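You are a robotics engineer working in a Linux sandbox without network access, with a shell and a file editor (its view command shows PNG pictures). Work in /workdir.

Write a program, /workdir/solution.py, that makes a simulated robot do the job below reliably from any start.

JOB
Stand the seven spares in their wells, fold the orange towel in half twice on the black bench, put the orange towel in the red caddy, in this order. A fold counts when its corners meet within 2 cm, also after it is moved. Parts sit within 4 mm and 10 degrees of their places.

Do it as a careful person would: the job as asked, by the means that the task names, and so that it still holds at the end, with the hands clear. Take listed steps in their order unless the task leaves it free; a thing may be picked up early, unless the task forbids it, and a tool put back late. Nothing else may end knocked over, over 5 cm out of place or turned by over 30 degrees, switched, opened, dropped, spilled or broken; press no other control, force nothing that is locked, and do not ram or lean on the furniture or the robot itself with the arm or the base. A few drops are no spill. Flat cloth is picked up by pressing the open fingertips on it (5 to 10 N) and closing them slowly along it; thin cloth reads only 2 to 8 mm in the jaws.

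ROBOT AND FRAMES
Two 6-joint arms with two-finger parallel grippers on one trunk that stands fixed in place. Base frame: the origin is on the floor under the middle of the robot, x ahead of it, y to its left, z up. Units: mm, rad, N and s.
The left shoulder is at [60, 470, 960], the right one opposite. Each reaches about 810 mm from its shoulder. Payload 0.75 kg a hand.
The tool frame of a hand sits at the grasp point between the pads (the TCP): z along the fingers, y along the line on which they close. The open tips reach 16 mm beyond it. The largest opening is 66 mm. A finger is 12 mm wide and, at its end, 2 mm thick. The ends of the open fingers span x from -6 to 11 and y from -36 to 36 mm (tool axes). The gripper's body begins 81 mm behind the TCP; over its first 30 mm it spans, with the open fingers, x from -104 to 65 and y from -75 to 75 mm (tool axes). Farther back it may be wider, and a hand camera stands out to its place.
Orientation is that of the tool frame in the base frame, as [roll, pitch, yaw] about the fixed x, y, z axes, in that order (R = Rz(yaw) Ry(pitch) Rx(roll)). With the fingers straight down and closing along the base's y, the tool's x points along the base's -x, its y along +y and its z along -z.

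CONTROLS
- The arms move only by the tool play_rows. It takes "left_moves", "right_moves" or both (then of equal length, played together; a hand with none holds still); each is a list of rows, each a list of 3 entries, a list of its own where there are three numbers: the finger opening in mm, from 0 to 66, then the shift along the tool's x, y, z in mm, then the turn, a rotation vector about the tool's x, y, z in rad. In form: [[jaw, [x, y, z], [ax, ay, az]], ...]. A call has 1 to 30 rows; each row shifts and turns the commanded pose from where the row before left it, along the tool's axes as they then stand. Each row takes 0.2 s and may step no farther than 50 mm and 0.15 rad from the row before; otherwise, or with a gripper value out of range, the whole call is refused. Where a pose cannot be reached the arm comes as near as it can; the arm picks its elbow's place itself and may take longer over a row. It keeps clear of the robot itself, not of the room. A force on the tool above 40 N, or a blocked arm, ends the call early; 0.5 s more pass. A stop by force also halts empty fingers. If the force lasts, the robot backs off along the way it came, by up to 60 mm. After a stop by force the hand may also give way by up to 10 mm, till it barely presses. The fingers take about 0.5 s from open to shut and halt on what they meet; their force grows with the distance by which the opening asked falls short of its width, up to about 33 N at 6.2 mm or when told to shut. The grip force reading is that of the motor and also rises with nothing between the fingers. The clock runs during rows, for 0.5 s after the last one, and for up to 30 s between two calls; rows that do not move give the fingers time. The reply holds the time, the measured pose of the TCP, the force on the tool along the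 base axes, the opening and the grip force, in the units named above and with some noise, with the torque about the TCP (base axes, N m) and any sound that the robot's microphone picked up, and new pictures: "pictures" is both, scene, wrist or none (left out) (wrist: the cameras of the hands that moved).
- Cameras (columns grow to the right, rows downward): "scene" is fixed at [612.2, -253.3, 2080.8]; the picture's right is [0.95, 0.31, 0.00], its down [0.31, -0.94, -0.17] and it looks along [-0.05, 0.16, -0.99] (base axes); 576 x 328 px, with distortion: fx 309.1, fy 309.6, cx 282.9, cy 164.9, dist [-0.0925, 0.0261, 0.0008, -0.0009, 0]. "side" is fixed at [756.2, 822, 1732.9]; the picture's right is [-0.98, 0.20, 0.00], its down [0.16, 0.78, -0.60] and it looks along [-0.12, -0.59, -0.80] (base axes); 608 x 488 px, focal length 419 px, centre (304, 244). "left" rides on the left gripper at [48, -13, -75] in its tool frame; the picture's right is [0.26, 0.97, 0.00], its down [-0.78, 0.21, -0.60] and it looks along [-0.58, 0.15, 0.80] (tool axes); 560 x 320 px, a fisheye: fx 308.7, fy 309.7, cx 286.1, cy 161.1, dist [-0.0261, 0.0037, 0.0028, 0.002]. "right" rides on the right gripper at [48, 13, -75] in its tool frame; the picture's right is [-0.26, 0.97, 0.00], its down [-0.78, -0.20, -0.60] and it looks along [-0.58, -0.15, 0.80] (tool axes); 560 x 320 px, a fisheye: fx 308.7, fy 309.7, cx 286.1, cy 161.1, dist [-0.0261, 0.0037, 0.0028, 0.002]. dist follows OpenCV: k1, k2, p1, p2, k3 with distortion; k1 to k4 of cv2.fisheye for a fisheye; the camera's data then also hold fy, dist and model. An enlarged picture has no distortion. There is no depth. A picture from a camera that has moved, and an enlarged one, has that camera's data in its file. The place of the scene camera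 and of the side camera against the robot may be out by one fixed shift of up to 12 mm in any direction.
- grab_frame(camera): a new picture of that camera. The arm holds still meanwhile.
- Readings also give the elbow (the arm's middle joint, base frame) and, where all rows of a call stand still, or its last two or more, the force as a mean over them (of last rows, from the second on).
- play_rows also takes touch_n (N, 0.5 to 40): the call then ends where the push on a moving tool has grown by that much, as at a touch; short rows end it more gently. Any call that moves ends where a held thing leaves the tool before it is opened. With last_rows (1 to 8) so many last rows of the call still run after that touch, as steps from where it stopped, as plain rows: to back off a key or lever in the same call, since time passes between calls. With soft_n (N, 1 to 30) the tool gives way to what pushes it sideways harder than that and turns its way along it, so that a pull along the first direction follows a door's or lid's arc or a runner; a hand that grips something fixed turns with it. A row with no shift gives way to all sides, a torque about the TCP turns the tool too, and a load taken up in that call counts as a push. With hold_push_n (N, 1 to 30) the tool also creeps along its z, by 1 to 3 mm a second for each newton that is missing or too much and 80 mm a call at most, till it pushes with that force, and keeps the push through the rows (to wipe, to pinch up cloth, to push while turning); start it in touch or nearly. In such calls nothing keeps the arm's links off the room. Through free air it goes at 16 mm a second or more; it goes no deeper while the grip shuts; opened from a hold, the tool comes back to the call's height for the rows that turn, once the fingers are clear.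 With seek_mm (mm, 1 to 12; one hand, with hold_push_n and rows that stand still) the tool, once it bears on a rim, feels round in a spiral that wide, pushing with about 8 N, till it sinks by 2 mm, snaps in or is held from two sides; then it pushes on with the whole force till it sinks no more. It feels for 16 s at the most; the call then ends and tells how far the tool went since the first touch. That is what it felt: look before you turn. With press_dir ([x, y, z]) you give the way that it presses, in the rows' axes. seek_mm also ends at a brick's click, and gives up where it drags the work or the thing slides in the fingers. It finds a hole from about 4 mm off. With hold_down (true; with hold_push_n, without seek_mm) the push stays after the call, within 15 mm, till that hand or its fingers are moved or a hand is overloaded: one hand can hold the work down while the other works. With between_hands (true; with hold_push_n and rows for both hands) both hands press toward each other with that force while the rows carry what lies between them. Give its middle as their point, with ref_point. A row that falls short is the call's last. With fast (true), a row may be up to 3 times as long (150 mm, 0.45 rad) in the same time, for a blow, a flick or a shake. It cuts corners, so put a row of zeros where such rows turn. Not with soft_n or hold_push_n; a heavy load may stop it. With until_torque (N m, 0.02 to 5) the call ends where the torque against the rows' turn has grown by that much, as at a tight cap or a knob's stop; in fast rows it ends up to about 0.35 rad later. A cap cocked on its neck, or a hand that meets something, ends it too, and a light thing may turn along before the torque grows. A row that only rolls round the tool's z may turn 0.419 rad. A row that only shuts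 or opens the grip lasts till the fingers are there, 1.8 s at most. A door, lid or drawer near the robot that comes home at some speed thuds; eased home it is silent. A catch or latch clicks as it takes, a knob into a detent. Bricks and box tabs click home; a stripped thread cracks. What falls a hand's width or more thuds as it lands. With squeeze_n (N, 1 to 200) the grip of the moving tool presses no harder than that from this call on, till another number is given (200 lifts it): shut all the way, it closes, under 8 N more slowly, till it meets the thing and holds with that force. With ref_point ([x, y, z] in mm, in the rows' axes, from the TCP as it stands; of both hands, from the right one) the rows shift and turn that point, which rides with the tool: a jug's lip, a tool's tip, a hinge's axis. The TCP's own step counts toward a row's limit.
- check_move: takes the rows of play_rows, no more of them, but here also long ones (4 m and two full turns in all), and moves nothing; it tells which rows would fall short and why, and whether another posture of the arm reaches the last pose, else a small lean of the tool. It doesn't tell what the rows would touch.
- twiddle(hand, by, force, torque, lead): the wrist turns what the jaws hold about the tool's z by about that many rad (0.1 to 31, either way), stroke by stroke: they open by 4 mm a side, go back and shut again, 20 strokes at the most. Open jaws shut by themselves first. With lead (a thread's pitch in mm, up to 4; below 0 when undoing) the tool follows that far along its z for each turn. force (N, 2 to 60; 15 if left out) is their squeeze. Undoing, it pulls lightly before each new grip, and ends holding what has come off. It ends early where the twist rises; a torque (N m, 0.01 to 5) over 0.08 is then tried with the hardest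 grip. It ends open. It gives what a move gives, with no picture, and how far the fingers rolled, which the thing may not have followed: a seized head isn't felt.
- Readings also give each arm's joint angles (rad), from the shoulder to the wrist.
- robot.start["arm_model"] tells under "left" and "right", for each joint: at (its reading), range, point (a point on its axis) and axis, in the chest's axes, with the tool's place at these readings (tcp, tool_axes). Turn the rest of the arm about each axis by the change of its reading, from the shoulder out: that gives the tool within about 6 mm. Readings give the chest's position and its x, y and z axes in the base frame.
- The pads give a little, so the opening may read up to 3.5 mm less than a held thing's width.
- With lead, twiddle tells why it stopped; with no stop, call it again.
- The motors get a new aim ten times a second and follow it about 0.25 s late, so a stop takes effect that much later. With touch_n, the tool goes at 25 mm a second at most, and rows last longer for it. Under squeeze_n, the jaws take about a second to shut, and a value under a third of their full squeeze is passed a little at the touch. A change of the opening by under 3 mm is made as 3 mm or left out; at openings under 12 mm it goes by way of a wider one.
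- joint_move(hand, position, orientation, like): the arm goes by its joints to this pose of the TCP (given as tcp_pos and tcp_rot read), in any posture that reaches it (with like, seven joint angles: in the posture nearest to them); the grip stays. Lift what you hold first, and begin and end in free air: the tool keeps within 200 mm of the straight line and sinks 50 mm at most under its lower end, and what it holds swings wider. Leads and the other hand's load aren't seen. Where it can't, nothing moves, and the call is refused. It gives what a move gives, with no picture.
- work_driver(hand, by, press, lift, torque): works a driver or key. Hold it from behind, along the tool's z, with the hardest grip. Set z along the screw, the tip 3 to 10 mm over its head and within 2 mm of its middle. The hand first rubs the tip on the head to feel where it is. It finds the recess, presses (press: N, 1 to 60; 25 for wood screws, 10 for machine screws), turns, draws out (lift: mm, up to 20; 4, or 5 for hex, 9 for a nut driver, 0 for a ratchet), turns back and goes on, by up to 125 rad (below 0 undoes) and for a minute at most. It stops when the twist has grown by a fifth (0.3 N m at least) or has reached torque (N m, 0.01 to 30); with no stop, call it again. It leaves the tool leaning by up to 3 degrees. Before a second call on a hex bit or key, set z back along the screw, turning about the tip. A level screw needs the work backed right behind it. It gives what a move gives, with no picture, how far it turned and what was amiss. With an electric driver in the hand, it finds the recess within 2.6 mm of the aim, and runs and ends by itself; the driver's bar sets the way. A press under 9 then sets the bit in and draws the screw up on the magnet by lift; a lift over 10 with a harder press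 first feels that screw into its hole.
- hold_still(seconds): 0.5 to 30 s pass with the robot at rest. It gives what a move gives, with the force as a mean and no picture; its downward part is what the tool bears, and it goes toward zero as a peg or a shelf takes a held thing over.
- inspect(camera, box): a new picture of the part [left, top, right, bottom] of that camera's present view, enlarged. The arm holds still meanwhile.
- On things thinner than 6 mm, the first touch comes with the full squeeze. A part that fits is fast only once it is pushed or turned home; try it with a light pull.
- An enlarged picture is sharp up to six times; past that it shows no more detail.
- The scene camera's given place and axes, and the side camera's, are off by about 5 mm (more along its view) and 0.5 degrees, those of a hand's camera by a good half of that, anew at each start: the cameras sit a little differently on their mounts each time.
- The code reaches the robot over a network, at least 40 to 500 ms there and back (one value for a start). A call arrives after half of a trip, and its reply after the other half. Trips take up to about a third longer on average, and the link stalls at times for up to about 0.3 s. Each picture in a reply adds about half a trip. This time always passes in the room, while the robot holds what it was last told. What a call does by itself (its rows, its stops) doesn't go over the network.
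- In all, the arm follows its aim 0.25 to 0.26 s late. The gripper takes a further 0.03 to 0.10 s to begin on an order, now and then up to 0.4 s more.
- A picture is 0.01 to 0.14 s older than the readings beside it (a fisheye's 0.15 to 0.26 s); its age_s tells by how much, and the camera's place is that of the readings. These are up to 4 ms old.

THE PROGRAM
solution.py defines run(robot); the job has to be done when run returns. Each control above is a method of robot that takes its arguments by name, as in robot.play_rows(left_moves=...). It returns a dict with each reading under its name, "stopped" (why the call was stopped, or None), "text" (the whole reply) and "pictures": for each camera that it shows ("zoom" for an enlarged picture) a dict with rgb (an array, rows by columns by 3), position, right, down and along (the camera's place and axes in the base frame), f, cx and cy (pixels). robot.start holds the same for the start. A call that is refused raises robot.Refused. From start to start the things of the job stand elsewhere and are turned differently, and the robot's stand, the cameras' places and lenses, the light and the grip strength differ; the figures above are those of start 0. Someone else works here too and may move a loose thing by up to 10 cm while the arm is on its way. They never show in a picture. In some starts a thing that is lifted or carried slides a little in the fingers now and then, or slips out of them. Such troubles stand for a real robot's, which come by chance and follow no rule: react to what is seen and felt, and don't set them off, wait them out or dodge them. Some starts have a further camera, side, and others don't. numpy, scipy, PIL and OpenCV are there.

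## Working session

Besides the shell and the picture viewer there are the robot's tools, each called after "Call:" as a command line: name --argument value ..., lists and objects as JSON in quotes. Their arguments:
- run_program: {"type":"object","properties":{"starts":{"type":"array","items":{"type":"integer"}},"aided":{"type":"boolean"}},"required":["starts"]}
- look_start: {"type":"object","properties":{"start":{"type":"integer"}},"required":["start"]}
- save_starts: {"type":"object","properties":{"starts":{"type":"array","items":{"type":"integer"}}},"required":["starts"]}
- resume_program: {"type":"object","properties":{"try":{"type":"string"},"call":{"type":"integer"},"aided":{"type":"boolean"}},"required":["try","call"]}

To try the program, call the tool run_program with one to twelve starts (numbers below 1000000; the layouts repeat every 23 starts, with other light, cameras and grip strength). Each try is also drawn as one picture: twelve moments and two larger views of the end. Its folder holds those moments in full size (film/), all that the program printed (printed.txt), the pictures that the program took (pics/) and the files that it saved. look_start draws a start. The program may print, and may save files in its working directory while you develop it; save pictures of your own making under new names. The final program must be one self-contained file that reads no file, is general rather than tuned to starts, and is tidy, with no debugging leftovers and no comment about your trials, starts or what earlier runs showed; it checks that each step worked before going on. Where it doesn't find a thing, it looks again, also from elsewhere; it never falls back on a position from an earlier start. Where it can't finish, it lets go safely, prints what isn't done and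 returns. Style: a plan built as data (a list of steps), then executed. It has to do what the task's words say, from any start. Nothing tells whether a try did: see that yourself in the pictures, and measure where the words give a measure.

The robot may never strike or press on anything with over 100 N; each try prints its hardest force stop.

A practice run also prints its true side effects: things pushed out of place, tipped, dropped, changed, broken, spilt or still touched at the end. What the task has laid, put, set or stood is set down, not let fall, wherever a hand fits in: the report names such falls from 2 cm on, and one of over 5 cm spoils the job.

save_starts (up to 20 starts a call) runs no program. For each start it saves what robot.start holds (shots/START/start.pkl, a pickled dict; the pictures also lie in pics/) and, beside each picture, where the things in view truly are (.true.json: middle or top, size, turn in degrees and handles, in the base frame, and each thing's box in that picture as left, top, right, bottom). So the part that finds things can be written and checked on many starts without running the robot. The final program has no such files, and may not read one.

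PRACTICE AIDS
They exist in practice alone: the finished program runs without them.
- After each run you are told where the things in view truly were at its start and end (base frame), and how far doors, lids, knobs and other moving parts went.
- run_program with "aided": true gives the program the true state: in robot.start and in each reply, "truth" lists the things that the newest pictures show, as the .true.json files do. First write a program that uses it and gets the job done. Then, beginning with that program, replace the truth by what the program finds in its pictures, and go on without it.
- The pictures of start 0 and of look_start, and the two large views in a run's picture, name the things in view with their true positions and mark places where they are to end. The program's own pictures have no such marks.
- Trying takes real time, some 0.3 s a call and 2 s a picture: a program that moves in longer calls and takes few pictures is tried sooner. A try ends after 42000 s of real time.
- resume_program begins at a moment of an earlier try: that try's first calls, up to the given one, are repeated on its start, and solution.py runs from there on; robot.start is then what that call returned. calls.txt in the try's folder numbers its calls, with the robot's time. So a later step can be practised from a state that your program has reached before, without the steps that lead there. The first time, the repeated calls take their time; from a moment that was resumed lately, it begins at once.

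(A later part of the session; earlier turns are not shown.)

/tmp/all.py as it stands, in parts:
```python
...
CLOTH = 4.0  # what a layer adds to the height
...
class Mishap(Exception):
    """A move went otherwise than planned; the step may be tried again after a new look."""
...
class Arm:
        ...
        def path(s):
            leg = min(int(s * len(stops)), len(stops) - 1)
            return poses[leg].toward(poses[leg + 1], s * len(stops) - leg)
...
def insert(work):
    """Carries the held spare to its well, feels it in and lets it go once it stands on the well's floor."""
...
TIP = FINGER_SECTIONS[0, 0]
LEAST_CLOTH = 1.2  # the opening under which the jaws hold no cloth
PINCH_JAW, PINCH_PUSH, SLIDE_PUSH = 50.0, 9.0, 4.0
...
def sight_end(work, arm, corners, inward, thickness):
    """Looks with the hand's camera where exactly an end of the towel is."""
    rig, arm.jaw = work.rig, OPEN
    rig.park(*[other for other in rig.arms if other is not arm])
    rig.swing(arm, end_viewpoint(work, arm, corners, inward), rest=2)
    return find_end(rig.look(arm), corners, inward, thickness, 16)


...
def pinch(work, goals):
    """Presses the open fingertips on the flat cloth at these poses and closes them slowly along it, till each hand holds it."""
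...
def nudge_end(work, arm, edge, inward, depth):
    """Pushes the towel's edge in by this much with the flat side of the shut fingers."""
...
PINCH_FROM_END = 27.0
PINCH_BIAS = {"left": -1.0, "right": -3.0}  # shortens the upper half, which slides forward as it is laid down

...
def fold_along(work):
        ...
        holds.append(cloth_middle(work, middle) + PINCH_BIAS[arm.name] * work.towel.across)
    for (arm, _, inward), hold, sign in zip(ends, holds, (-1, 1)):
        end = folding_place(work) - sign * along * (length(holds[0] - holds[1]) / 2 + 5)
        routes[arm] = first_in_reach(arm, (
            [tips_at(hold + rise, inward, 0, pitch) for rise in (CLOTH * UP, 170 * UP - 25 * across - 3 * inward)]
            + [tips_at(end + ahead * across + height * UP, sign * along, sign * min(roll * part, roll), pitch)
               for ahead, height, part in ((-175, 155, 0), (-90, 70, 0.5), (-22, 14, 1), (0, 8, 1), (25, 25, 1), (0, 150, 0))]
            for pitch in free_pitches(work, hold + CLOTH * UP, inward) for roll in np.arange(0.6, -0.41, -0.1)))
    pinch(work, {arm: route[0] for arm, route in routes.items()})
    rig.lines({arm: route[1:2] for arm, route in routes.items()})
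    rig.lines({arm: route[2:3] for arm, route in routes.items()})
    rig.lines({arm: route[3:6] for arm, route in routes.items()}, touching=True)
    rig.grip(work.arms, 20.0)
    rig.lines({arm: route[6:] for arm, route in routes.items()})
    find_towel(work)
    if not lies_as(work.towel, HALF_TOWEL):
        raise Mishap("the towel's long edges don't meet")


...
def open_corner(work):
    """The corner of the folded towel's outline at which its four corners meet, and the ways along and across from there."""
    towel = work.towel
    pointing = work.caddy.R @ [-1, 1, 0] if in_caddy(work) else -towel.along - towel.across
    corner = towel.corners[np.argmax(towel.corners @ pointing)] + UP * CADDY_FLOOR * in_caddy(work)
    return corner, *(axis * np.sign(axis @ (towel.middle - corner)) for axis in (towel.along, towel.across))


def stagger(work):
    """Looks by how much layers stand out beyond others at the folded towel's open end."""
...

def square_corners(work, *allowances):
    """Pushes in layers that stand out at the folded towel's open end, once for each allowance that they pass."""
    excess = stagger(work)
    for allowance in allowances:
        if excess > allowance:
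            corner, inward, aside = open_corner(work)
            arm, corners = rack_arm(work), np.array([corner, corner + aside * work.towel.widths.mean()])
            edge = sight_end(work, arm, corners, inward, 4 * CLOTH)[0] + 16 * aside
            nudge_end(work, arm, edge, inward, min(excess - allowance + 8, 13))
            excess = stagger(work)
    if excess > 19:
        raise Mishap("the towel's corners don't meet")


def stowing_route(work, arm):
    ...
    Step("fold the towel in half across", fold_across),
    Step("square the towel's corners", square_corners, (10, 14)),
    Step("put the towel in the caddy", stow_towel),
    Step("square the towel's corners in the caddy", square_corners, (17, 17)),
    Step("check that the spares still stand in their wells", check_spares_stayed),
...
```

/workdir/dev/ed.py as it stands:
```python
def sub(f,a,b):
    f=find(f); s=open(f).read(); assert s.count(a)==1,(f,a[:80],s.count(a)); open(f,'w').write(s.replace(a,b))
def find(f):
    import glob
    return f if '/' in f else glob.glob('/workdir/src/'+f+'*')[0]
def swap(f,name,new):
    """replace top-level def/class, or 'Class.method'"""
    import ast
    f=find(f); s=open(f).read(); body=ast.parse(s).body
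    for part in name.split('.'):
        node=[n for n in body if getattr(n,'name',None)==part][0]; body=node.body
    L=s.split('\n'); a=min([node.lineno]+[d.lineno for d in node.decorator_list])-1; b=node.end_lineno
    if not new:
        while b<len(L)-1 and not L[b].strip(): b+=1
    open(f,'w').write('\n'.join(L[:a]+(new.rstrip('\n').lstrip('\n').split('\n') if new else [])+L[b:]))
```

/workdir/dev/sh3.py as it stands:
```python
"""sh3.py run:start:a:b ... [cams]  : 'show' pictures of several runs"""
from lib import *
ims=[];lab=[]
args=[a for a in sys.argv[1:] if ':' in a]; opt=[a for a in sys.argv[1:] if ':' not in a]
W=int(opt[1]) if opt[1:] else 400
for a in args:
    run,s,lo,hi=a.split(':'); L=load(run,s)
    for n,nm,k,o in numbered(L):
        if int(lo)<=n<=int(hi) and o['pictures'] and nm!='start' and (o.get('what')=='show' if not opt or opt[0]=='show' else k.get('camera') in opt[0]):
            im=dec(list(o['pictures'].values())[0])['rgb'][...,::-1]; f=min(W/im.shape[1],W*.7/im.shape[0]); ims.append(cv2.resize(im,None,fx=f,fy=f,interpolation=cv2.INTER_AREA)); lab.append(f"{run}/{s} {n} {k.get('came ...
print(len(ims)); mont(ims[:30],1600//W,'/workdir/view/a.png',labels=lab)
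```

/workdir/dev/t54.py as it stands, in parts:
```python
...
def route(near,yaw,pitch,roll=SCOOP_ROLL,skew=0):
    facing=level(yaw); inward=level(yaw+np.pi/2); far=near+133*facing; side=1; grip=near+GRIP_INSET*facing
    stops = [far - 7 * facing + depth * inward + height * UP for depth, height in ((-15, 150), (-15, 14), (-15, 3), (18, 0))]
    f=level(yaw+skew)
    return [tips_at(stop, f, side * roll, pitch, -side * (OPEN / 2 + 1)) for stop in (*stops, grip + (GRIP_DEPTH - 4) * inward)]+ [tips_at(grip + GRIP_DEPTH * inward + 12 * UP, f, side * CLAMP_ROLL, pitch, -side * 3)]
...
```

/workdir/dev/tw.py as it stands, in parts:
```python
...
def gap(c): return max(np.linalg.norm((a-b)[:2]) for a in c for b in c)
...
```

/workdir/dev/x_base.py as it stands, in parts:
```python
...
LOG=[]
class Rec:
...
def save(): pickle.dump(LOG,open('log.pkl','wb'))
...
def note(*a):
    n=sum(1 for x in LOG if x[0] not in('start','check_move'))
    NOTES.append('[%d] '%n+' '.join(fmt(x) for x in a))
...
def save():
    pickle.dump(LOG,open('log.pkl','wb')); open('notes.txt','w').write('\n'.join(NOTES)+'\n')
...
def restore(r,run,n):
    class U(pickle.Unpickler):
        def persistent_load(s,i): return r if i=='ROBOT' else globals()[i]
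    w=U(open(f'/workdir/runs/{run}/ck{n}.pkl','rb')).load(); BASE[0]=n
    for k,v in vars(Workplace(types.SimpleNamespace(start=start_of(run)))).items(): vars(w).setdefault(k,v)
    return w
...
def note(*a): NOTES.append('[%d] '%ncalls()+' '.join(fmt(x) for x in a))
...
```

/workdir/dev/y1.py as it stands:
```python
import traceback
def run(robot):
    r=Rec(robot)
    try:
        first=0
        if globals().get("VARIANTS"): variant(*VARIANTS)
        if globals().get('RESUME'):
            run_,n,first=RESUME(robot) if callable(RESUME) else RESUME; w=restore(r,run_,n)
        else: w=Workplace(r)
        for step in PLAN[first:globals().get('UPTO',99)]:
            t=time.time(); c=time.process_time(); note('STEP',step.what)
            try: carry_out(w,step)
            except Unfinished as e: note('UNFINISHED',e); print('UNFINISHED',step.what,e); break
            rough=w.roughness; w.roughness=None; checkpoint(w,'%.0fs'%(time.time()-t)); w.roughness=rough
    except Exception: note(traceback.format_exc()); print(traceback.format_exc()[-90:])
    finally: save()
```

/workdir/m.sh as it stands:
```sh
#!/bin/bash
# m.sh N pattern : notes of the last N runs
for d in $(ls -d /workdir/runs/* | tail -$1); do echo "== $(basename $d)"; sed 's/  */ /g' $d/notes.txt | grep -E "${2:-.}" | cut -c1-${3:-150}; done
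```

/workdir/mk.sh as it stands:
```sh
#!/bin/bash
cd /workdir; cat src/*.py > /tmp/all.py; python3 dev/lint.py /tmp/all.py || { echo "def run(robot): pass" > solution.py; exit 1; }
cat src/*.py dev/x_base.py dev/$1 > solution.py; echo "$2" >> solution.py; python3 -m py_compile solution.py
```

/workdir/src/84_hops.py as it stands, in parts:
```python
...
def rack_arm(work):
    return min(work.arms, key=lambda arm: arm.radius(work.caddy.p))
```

View /workdir/view/a.png

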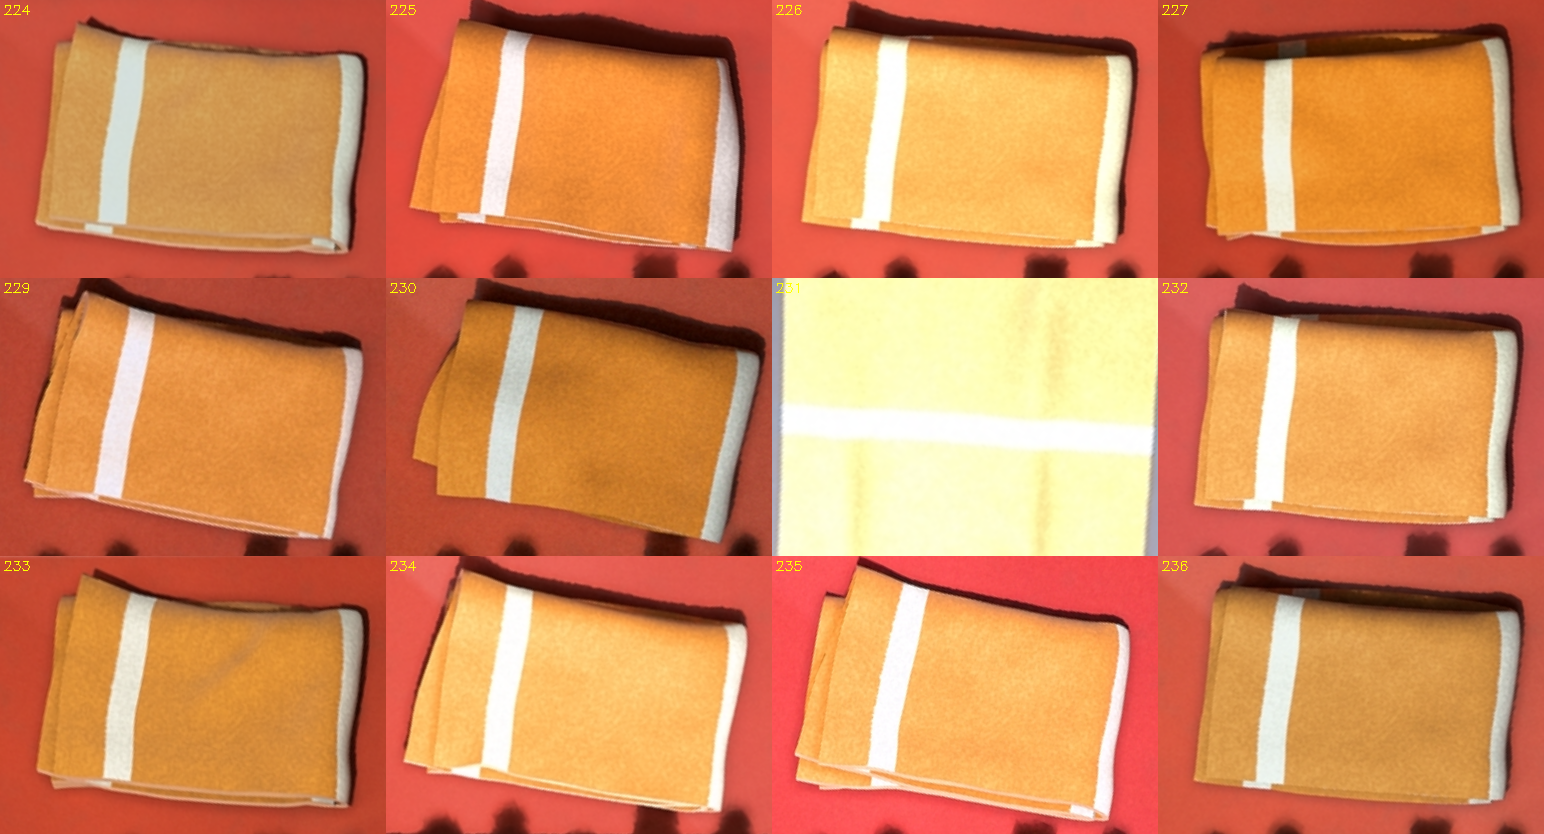

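```bash
cd /workdir/dev && grep -n "def border_and_stripe" -A24 ../src/38_cloth.py; cat > tw4.py <<'EOF'
from tw import *
E={'b':[],'c':[]}; M={'b':[],'c':[]}
for f in sorted(glob.glob('/workdir/runs/0[6-9]*/notes.txt')):
    c=None; pend=None; k=None
    for l in open(f):
        if ' STEP ' in l: k='c' if 'in the caddy' in l else 'b'
        if ' TRUE ' in l:
            c=np.array(re.findall(r'-?\d+',l.split('TRUE')[1].split('))')[0]),float).reshape(4,3)
            if pend: E[k].append('%d>%d'%(round(pend),round(gap(c)))); pend=None
        if 'squared' in l: pend=gap(c)
        if '] stagger' in l: M[k].append((max(map(float,l.split()[-2:])),gap(c)))
for k in E:
    print(k,' '.join(E[k])); m=np.array(M[k]); print(np.corrcoef(m.T)[0,1],(m[:,1]-m[:,0]).mean(),(m[:,1]-m[:,0]).std())
print(sorted((int(a),round(b)) for a,b in M['c']))
EOF
python3 tw4.py
```

```text
152:def border_and_stripe(view, corner, inward, aside, thickness):
153-    """How far inward from a corner of the outline the cloth begins, and how far the top layer's first stripe lies."""
154-    depths = np.arange(-30, 120, 0.5)
155-    grid = corner + depths[:, None] * inward + np.arange(14, 38, 2)[:, None, None] * aside
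156-    orange = np.median(sample(orangeness(view), view.pixels(grid + UP * 0.6 * thickness)), axis=0)
157-    pale = np.median(sample(view.rgb[..., 2], view.pixels(grid + UP * 1.2 * thickness)), axis=0)
158-    border = depths[np.argmin(np.cumsum(orange - 0.5)[depths < 30])]
159-    band = -ndimage.gaussian_filter1d(pale, 18, order=2) * (np.abs(depths - border - 65) < 35)
160-    return float(border), float(depths[np.argmax(band)])
161-
162-
163-def roughness(view, towel, points):
164-    """How much the shading tells of wrinkles round these points of the open towel."""
165-    plan = Plan(Pose(towel.middle + 4 * UP, about_z(heading(towel.across))), (150, 225), 2.0)
166-    plain = cv2.erode((plan.of(view, orangeness(view)) > 0.9).astype(np.float32), plan.disc(6))
167-    light = plan.of(view, np.log(view.rgb[..., :2].mean(axis=2, dtype=np.float32) + 10))
168-    fine, broad = (cv2.GaussianBlur(light * plain, (0, 0), blur) / (cv2.GaussianBlur(plain, (0, 0), blur) + 1e-6)
169-                   for blur in (2, 7))
170-    shade = cv2.GaussianBlur(np.abs(fine - broad) * plain, (0, 0), 3)
171-    return plan.at(cv2.GaussianBlur(cv2.dilate(shade, plan.disc(24)), (0, 0), 4), points) / np.percentile(shade, 99.5)
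172-
173-
b 15>13 16>10 21>18 17>10 17>17 19>16 16>12 21>16 16>17 19>17 17>16 18>17 16>14 12>7 18>14 17>13 13>11 16>15 12>11 17>15 15>14 12>13 16>16 15>13 19>18 19>15 12>10 15>16 16>16 15>9 11>10 18>16 10>12 17>17 15>11 16>11 28>25 13>14 16>12 18>16 18>15
0.6556323363303854 3.3007371644882344 3.356293118002651
c 13>10 13>13 13>14 14>13 20>18 18>18 18>18 17>15 18>13 13>12 16>15 15>16 17>17 17>17 16>11 18>15
0.6512670360622071 3.83518909366189 3.2857394225998324
[(0, 15), (1, 10), (3, 7), (3, 10), (4, 9), (4, 11), (4, 14), (5, 8), (5, 10), (6, 7), (6, 10), (6, 11), (7, 7), (7, 10), (7, 10), (7, 11), (7, 11), (8, 8), (8, 9), (8, 9), (8, 9), (8, 10), (8, 13), (8, 13), (8, 14), (8, 15), (8, 15), (8, 18), (9, 9), (9, 11), (9, 12), (9, 13), (9, 16), (10, 10), (10, 21), (11, 12), (11, 13), (11, 14), (11, 14), (11, 15), (11, 18), (11, 18), (11, 18), (12, 13), (12, 14), (12, 15), (12, 16), (12, 16), (12, 17), (12, 19), (13, 12), (13, 13), (13, 13), (13, 16), (13, 17), (13, 17), (13, 20), (13, 21), (14, 14), (15, 16), (15, 17), (15, 19), (15, 29), (16, 17), (16, 18), (16, 19), (18, 18)]
```

```bash
cd /workdir && sed -n 735,737p runs/079_start225/calls.txt | cut -c1-150; cat >> dev/x_base.py <<'EOF'
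def match(*cands):
    """cands: (run dir, call, plan index); picks the one whose checkpoint has the resumed state's readings"""
    def f(robot):
        def miss(c):
            w=restore(Rec(robot),c[0],c[1]); LOG.pop(); return abs(w.rig.reply['clock']-robot.start['clock'])
        c=min(cands,key=miss); print('RESUMED',c,round(miss(c))); return c
    return f
EOF
cat > dev/y2.py <<'EOF'
import traceback
def run(robot):
    r=Rec(robot)
    try:
        run_,n,first=RESUME(robot); work=restore(r,run_,n)
        stagger(work)
        for depth in DEPTHS:
            corner, inward, aside = open_corner(work)
            arm, corners = rack_arm(work), np.array([corner, corner + aside * work.towel.widths.mean()])
            edge = sight_end(work, arm, corners, inward, 4 * CLOTH)[0] + 16 * aside
            nudge_end(work, arm, edge, inward, depth)
            stagger(work)
    except Exception: note(traceback.format_exc()); print(traceback.format_exc()[-90:])
    finally: save()
EOF
./mk.sh y2.py "SHOW=1; DEPTHS=(13,20,27); RESUME=match(('079_start225',736,15),('079_start234',572,15),('079_start235',633,15),('079_start230',593,15))"
```

```text
735 1071.7 s grab_frame
736 1071.9 s inspect
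737 1072.2 s grab_frame
```

Call:
resume_program --try "079_start225" --call 736 --aided true

```text
start 225: the program ran to its end; ended at 1130 s after 35 calls; force stops 0; side effects: none; picture: runs/080_start225/film.png
truly, at the start (base frame, mm): grease pot middle [275.0, 309.0, 758.0], turned 30.0 degrees; small descaler bottle middle [410.0, 282.0, 776.0], turned -123.0 degrees; yellow thermostat carton middle [614.0, 379.0, 769.0], turned 113.0 degrees; drain valve middle [499.0, 349.0, 762.0], turned 36.0 degrees; anode rod middle [373.0, 412.0, 783.0], turned -57.0 degrees; sealant stick middle [589.0, 477.0, 770.0], turned -57.0 degrees; blue lamp carton middle [559.0, 413.0, 762.0], turned -156.0 degrees; orange towel middle [461.0, 39.0, 739.0], its own corners [[296.0, -131.0, 737.0], [544.0, -180.0, 739.0], [621.0, 210.0, 737.0], [381.0, 258.0, 737.0]], 97% lying open; black bench top [568.0, -21.0, 734.0], turned -94.0 degrees; red caddy top [407.0, -407.0, 738.0], turned -94.0 degrees; red caddy middle [409.0, -371.0, 749.0], turned -94.0 degrees; rumpled blue t-shirt middle [558.0, 1017.0, 744.0], its own corners (two of the hem, then the upper outer ends) [[716.0, 1238.0, 736.0], [594.0, 1430.0, 737.0], [346.0, 1026.0, 741.0], [686.0, 668.0, 735.0]], the middle of its top edge [354.0, 827.0, 736.0], 53% lying open
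truly, at the end (base frame, mm): grease pot middle [556.0, -270.0, 762.0], turned 44.0 degrees; small descaler bottle middle [501.0, -266.0, 780.0], turned -160.0 degrees; yellow thermostat carton middle [454.0, -264.0, 773.0], turned -94.0 degrees; drain valve middle [407.0, -260.0, 766.0], turned -48.0 degrees; anode rod middle [362.0, -257.0, 787.0], turned -152.0 degrees; sealant stick middle [321.0, -254.0, 774.0], turned -149.0 degrees; blue lamp carton middle [276.0, -250.0, 766.0], turned 88.0 degrees; orange towel middle [407.0, -402.0, 752.0], its own corners [[333.0, -342.0, 747.0], [327.0, -343.0, 741.0], [330.0, -352.0, 773.0], [324.0, -349.0, 751.0]], 24% lying open; black bench top [568.0, -21.0, 734.0], turned -94.0 degrees; red caddy top [407.0, -407.0, 738.0], turned -94.0 degrees; red caddy middle [409.0, -371.0, 749.0], turned -94.0 degrees
RESUMED ('079_start225', 736, 15) 0
```

Call:
resume_program --try "079_start234" --call 572 --aided true

```text
start 234: the program ran to its end; ended at 946 s after 35 calls; force stops 0; side effects: none; picture: runs/081_start234/film.png
truly, at the start (base frame, mm): grease pot middle [420.0, 323.0, 757.0], turned 46.0 degrees; small descaler bottle middle [289.0, 490.0, 775.0], turned 40.0 degrees; yellow thermostat carton middle [391.0, 439.0, 768.0], turned 123.0 degrees; drain valve middle [294.0, 571.0, 762.0], turned 87.0 degrees; anode rod middle [275.0, 391.0, 782.0], turned -94.0 degrees; sealant stick middle [702.0, 420.0, 769.0], turned -34.0 degrees; blue lamp carton middle [572.0, 433.0, 761.0], turned 19.0 degrees; orange towel middle [449.0, 48.0, 738.0], its own corners [[339.0, -162.0, 736.0], [591.0, -139.0, 739.0], [554.0, 257.0, 736.0], [311.0, 236.0, 736.0]], 97% lying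 open; black bench top [588.0, 26.0, 734.0], turned -89.0 degrees; red caddy top [459.0, -372.0, 737.0], turned -89.0 degrees; red caddy middle [459.0, -336.0, 748.0], turned -89.0 degrees
truly, at the end (base frame, mm): grease pot middle [595.0, -223.0, 761.0], turned -12.0 degrees; small descaler bottle middle [541.0, -224.0, 779.0], turned 10.0 degrees; yellow thermostat carton middle [494.0, -225.0, 772.0], turned -89.0 degrees; drain valve middle [448.0, -226.0, 765.0], turned -113.0 degrees; anode rod middle [402.0, -226.0, 786.0], turned -107.0 degrees; sealant stick middle [359.0, -227.0, 773.0], turned -138.0 degrees; blue lamp carton middle [316.0, -228.0, 765.0], turned -89.0 degrees; orange towel middle [451.0, -362.0, 750.0], its own corners [[358.0, -317.0, 746.0], [351.0, -318.0, 740.0], [359.0, -319.0, 763.0], [345.0, -321.0, 751.0]], 26% lying open; black bench top [588.0, 26.0, 734.0], turned -89.0 degrees; red caddy top [459.0, -372.0, 737.0], turned -89.0 degrees
RESUMED ('079_start234', 572, 15) 0
```

```bash
cd /workdir; ./m.sh 2 "TRUE|true|stagger|squared|Err" 130
```

```text
== 080_start225
[738] TRUE ((318 -345 11) (316 -345 5) (315 -351 23) (299 -353 18)) 0.26 gaps (2 16 6 21 7 19)
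[738] stagger 11.00 0.00
[743] squared 13 [-1.6 0.1 -0.4]
[744] true in tool ((-4 21 13) (0 22 20) (-15 13 -18) (-5 14 7)) 0.00
[749] TRUE ((318 -345 11) (316 -345 5) (318 -351 24) (304 -354 18)) 0.25 gaps (2 14 6 17 6 15)
[749] stagger 7.00 0.00
[754] squared 20 [-3.7 -1.3 -0.7]
[755] true in tool ((-2 21 14) (7 21 19) (-14 12 -17) (-5 12 8)) 0.00
[760] TRUE ((323 -344 11) (317 -345 5) (325 -352 37) (314 -351 16)) 0.25 gaps (6 11 11 11 8 7)
[760] stagger 2.50 0.00
[765] squared 27 [-3. 0.6 -1.3]
[766] true in tool ((-4 19 13) (9 20 18) (-14 11 -17) (-7 12 8)) 0.00
[771] TRUE ((333 -342 11) (327 -343 5) (330 -352 37) (324 -349 15)) 0.24 gaps (6 7 9 11 10 7)
[771] stagger -4.00 0.00
== 081_start234
[574] TRUE ((354 -318 10) (352 -318 4) (356 -319 22) (337 -323 17)) 0.27 gaps (2 19 4 18 2 16)
[574] stagger 15.00 0.00
[579] squared 13 [-0.3 0.9 0.3]
[580] true in tool ((-5 18 15) (1 18 21) (-15 12 -19) (-4 14 8)) 0.00
[585] TRUE ((354 -316 10) (352 -317 4) (357 -318 23) (339 -324 17)) 0.26 gaps (2 19 5 17 4 15)
[585] stagger 12.00 0.00
[590] squared 20 [-0.7 0.5 -0.9]
[591] true in tool ((-2 16 15) (10 16 19) (-15 10 -21) (-4 10 9)) 0.00
[596] TRUE ((356 -317 10) (352 -318 4) (358 -318 26) (342 -322 16)) 0.26 gaps (4 16 6 15 2 11)
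[596] stagger 11.00 0.00
[601] squared 27 [-0.3 0.4 -0.4]
[602] true in tool ((-1 13 15) (18 16 19) (-15 9 -17) (-6 10 9)) 0.00
[607] TRUE ((358 -317 10) (351 -318 4) (359 -319 27) (345 -321 15)) 0.26 gaps (7 14 8 14 2 7)
[607] stagger 8.50 0.00
```

```bash
cd /workdir/dev && sed -n 1,22p ../src/40_fingers.py; python3 sh3.py 80:225:0:999 81:234:0:999 show 400
```

```text
# ---------------------------------------------------------------- the gripper's shape

FINGER_SECTIONS = np.array([  # z, least x, greatest x, thickness; tool axes
    [16.5, -5, 5, 2], [2, -6, 10, 6], [-13, -8, 14.5, 11], [-28, -10, 18.5, 17],
    [-43, -12, 23, 23], [-49, -13, 29, 24], [-57, -14, 31, 24], [-66, -15, 28, 24], [-81, -17, 28, 24]])


def finger_shade(view, camera, width, margin):
    """Mask of the pixels that the fingers hide; camera is the camera's pose in the tool's axes."""
    mask, to_camera = np.zeros(view.rgb.shape[:2], np.uint8), camera.inverse()
    for side in (-1, 1):
        rings = [[(x, side * (width / 2 + y), z) for x in (low, high) for y in (0, thick)]
                 for z, low, high, thick in FINGER_SECTIONS]
        for near, far in zip(rings, rings[1:]):
            pixels = np.clip(view.lens(to_camera(near + far)), -8000, 8000)
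            cv2.fillConvexPoly(mask, cv2.convexHull(np.round(pixels).astype(np.int32)), 1)
    size = 2 * int(round(margin * view.focal[0] / 100)) + 1
    return cv2.dilate(mask, cv2.getStructuringElement(cv2.MORPH_ELLIPSE, (size, size)))


def hand_boxes(jaw):
    """The fingers, the gripper's body, its camera and the wrist, as least and greatest corners in the tool's axes."""
12
```

View /workdir/view/a.png

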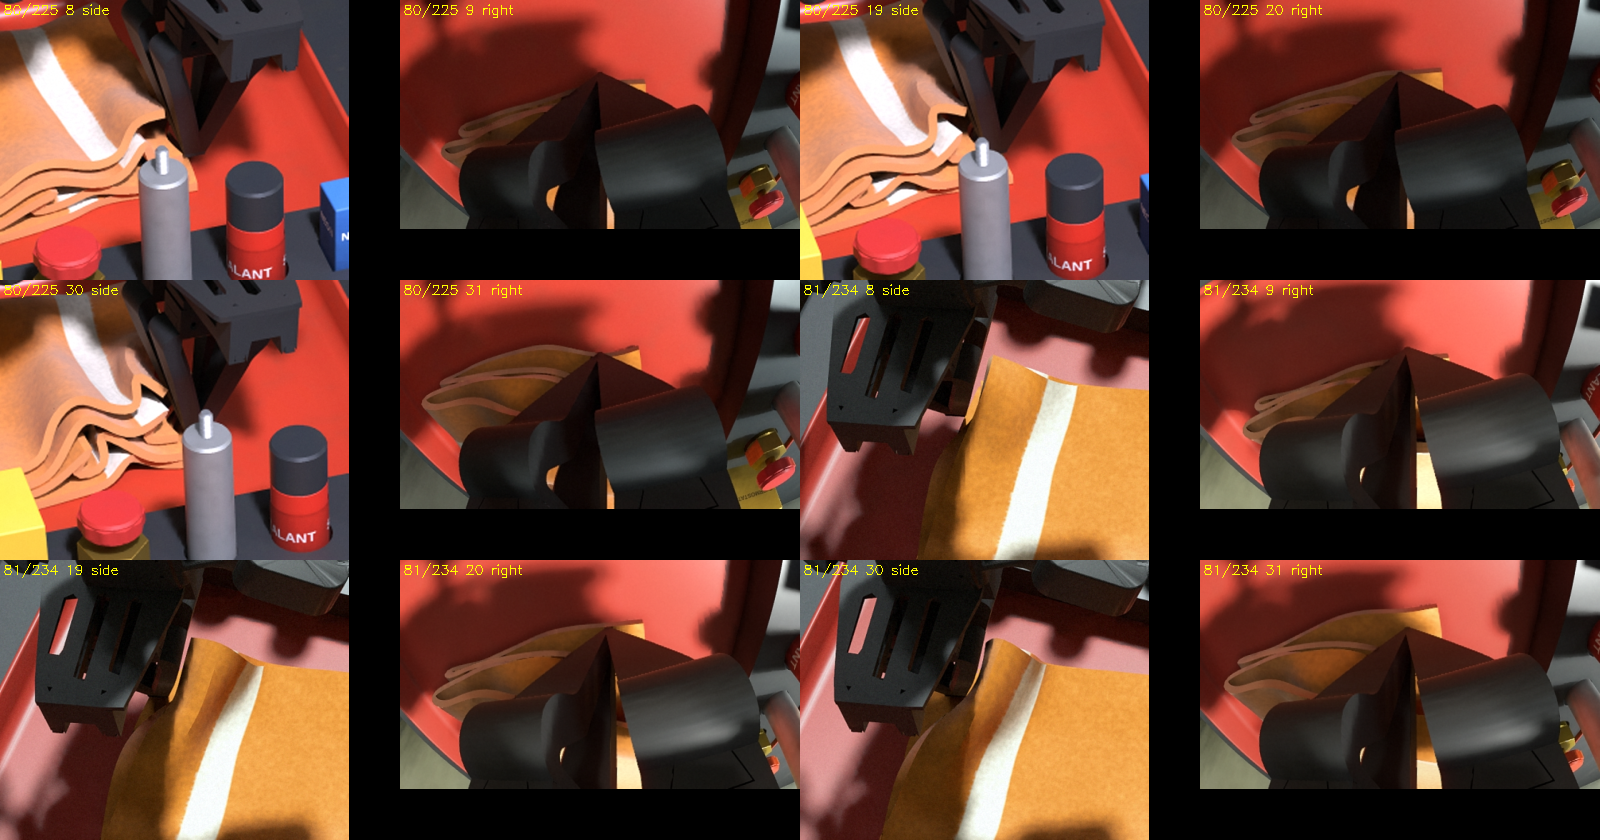

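```bash
cd /workdir && cat > /tmp/e.py <<'EOF'
import sys; sys.path.insert(0,'/workdir/dev')
from ed import *
sub('90','''PINCH_BIAS = {"left": -1.0, "right": -3.0}  # shortens the upper half, which slides forward as it is laid down''',
'''PINCH_BIAS = {"left": -0.5, "right": -6.0}  # skews the upper half against the way that the second fold pushes it out''')
sub('90','''    pinch(work, {arm: route[0] for arm, route in routes.items()})
''','''    pinch(work, {arm: route[0] for arm, route in routes.items()})
    if max(arm.width for arm in routes) > MOST_CLOTH and work.attempt < 3:
        raise Mishap("the fingers caught a wrinkle")
''')
sub('88','''LEAST_CLOTH = 1.2  # the opening under which the jaws hold no cloth''','''LEAST_CLOTH, MOST_CLOTH = 1.2, 9.5  # the openings between which the jaws hold one pinch of cloth''')
swap('90','square_corners','''
def square_corners(work, *allowances):
    """Pushes in layers that stand out at the folded towel's open end: once, and deeper, for each allowance that they pass."""
    excess = stagger(work)
    for pushes, allowance in enumerate(allowances):
        if excess > allowance:
            corner, inward, aside = open_corner(work)
            arm, corners = rack_arm(work), np.array([corner, corner + aside * work.towel.widths.mean()])
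            edge = sight_end(work, arm, corners, inward, 4 * CLOTH)[0] + 16 * aside
            nudge_end(work, arm, edge, inward, min(excess - 1, 13) + 8 * min(pushes, 1))
            excess = stagger(work)
    if excess > 19:
        raise Mishap("the towel's corners don't meet")
''')
sub('95','square_corners, (10, 14))','square_corners, (10, 10, 11))')
sub('95','square_corners, (17, 17))','square_corners, (14.7, 14.7))')
EOF
python3 /tmp/e.py; ./mk.sh y1.py "TRIES=4"
```

```text
(no output)
```

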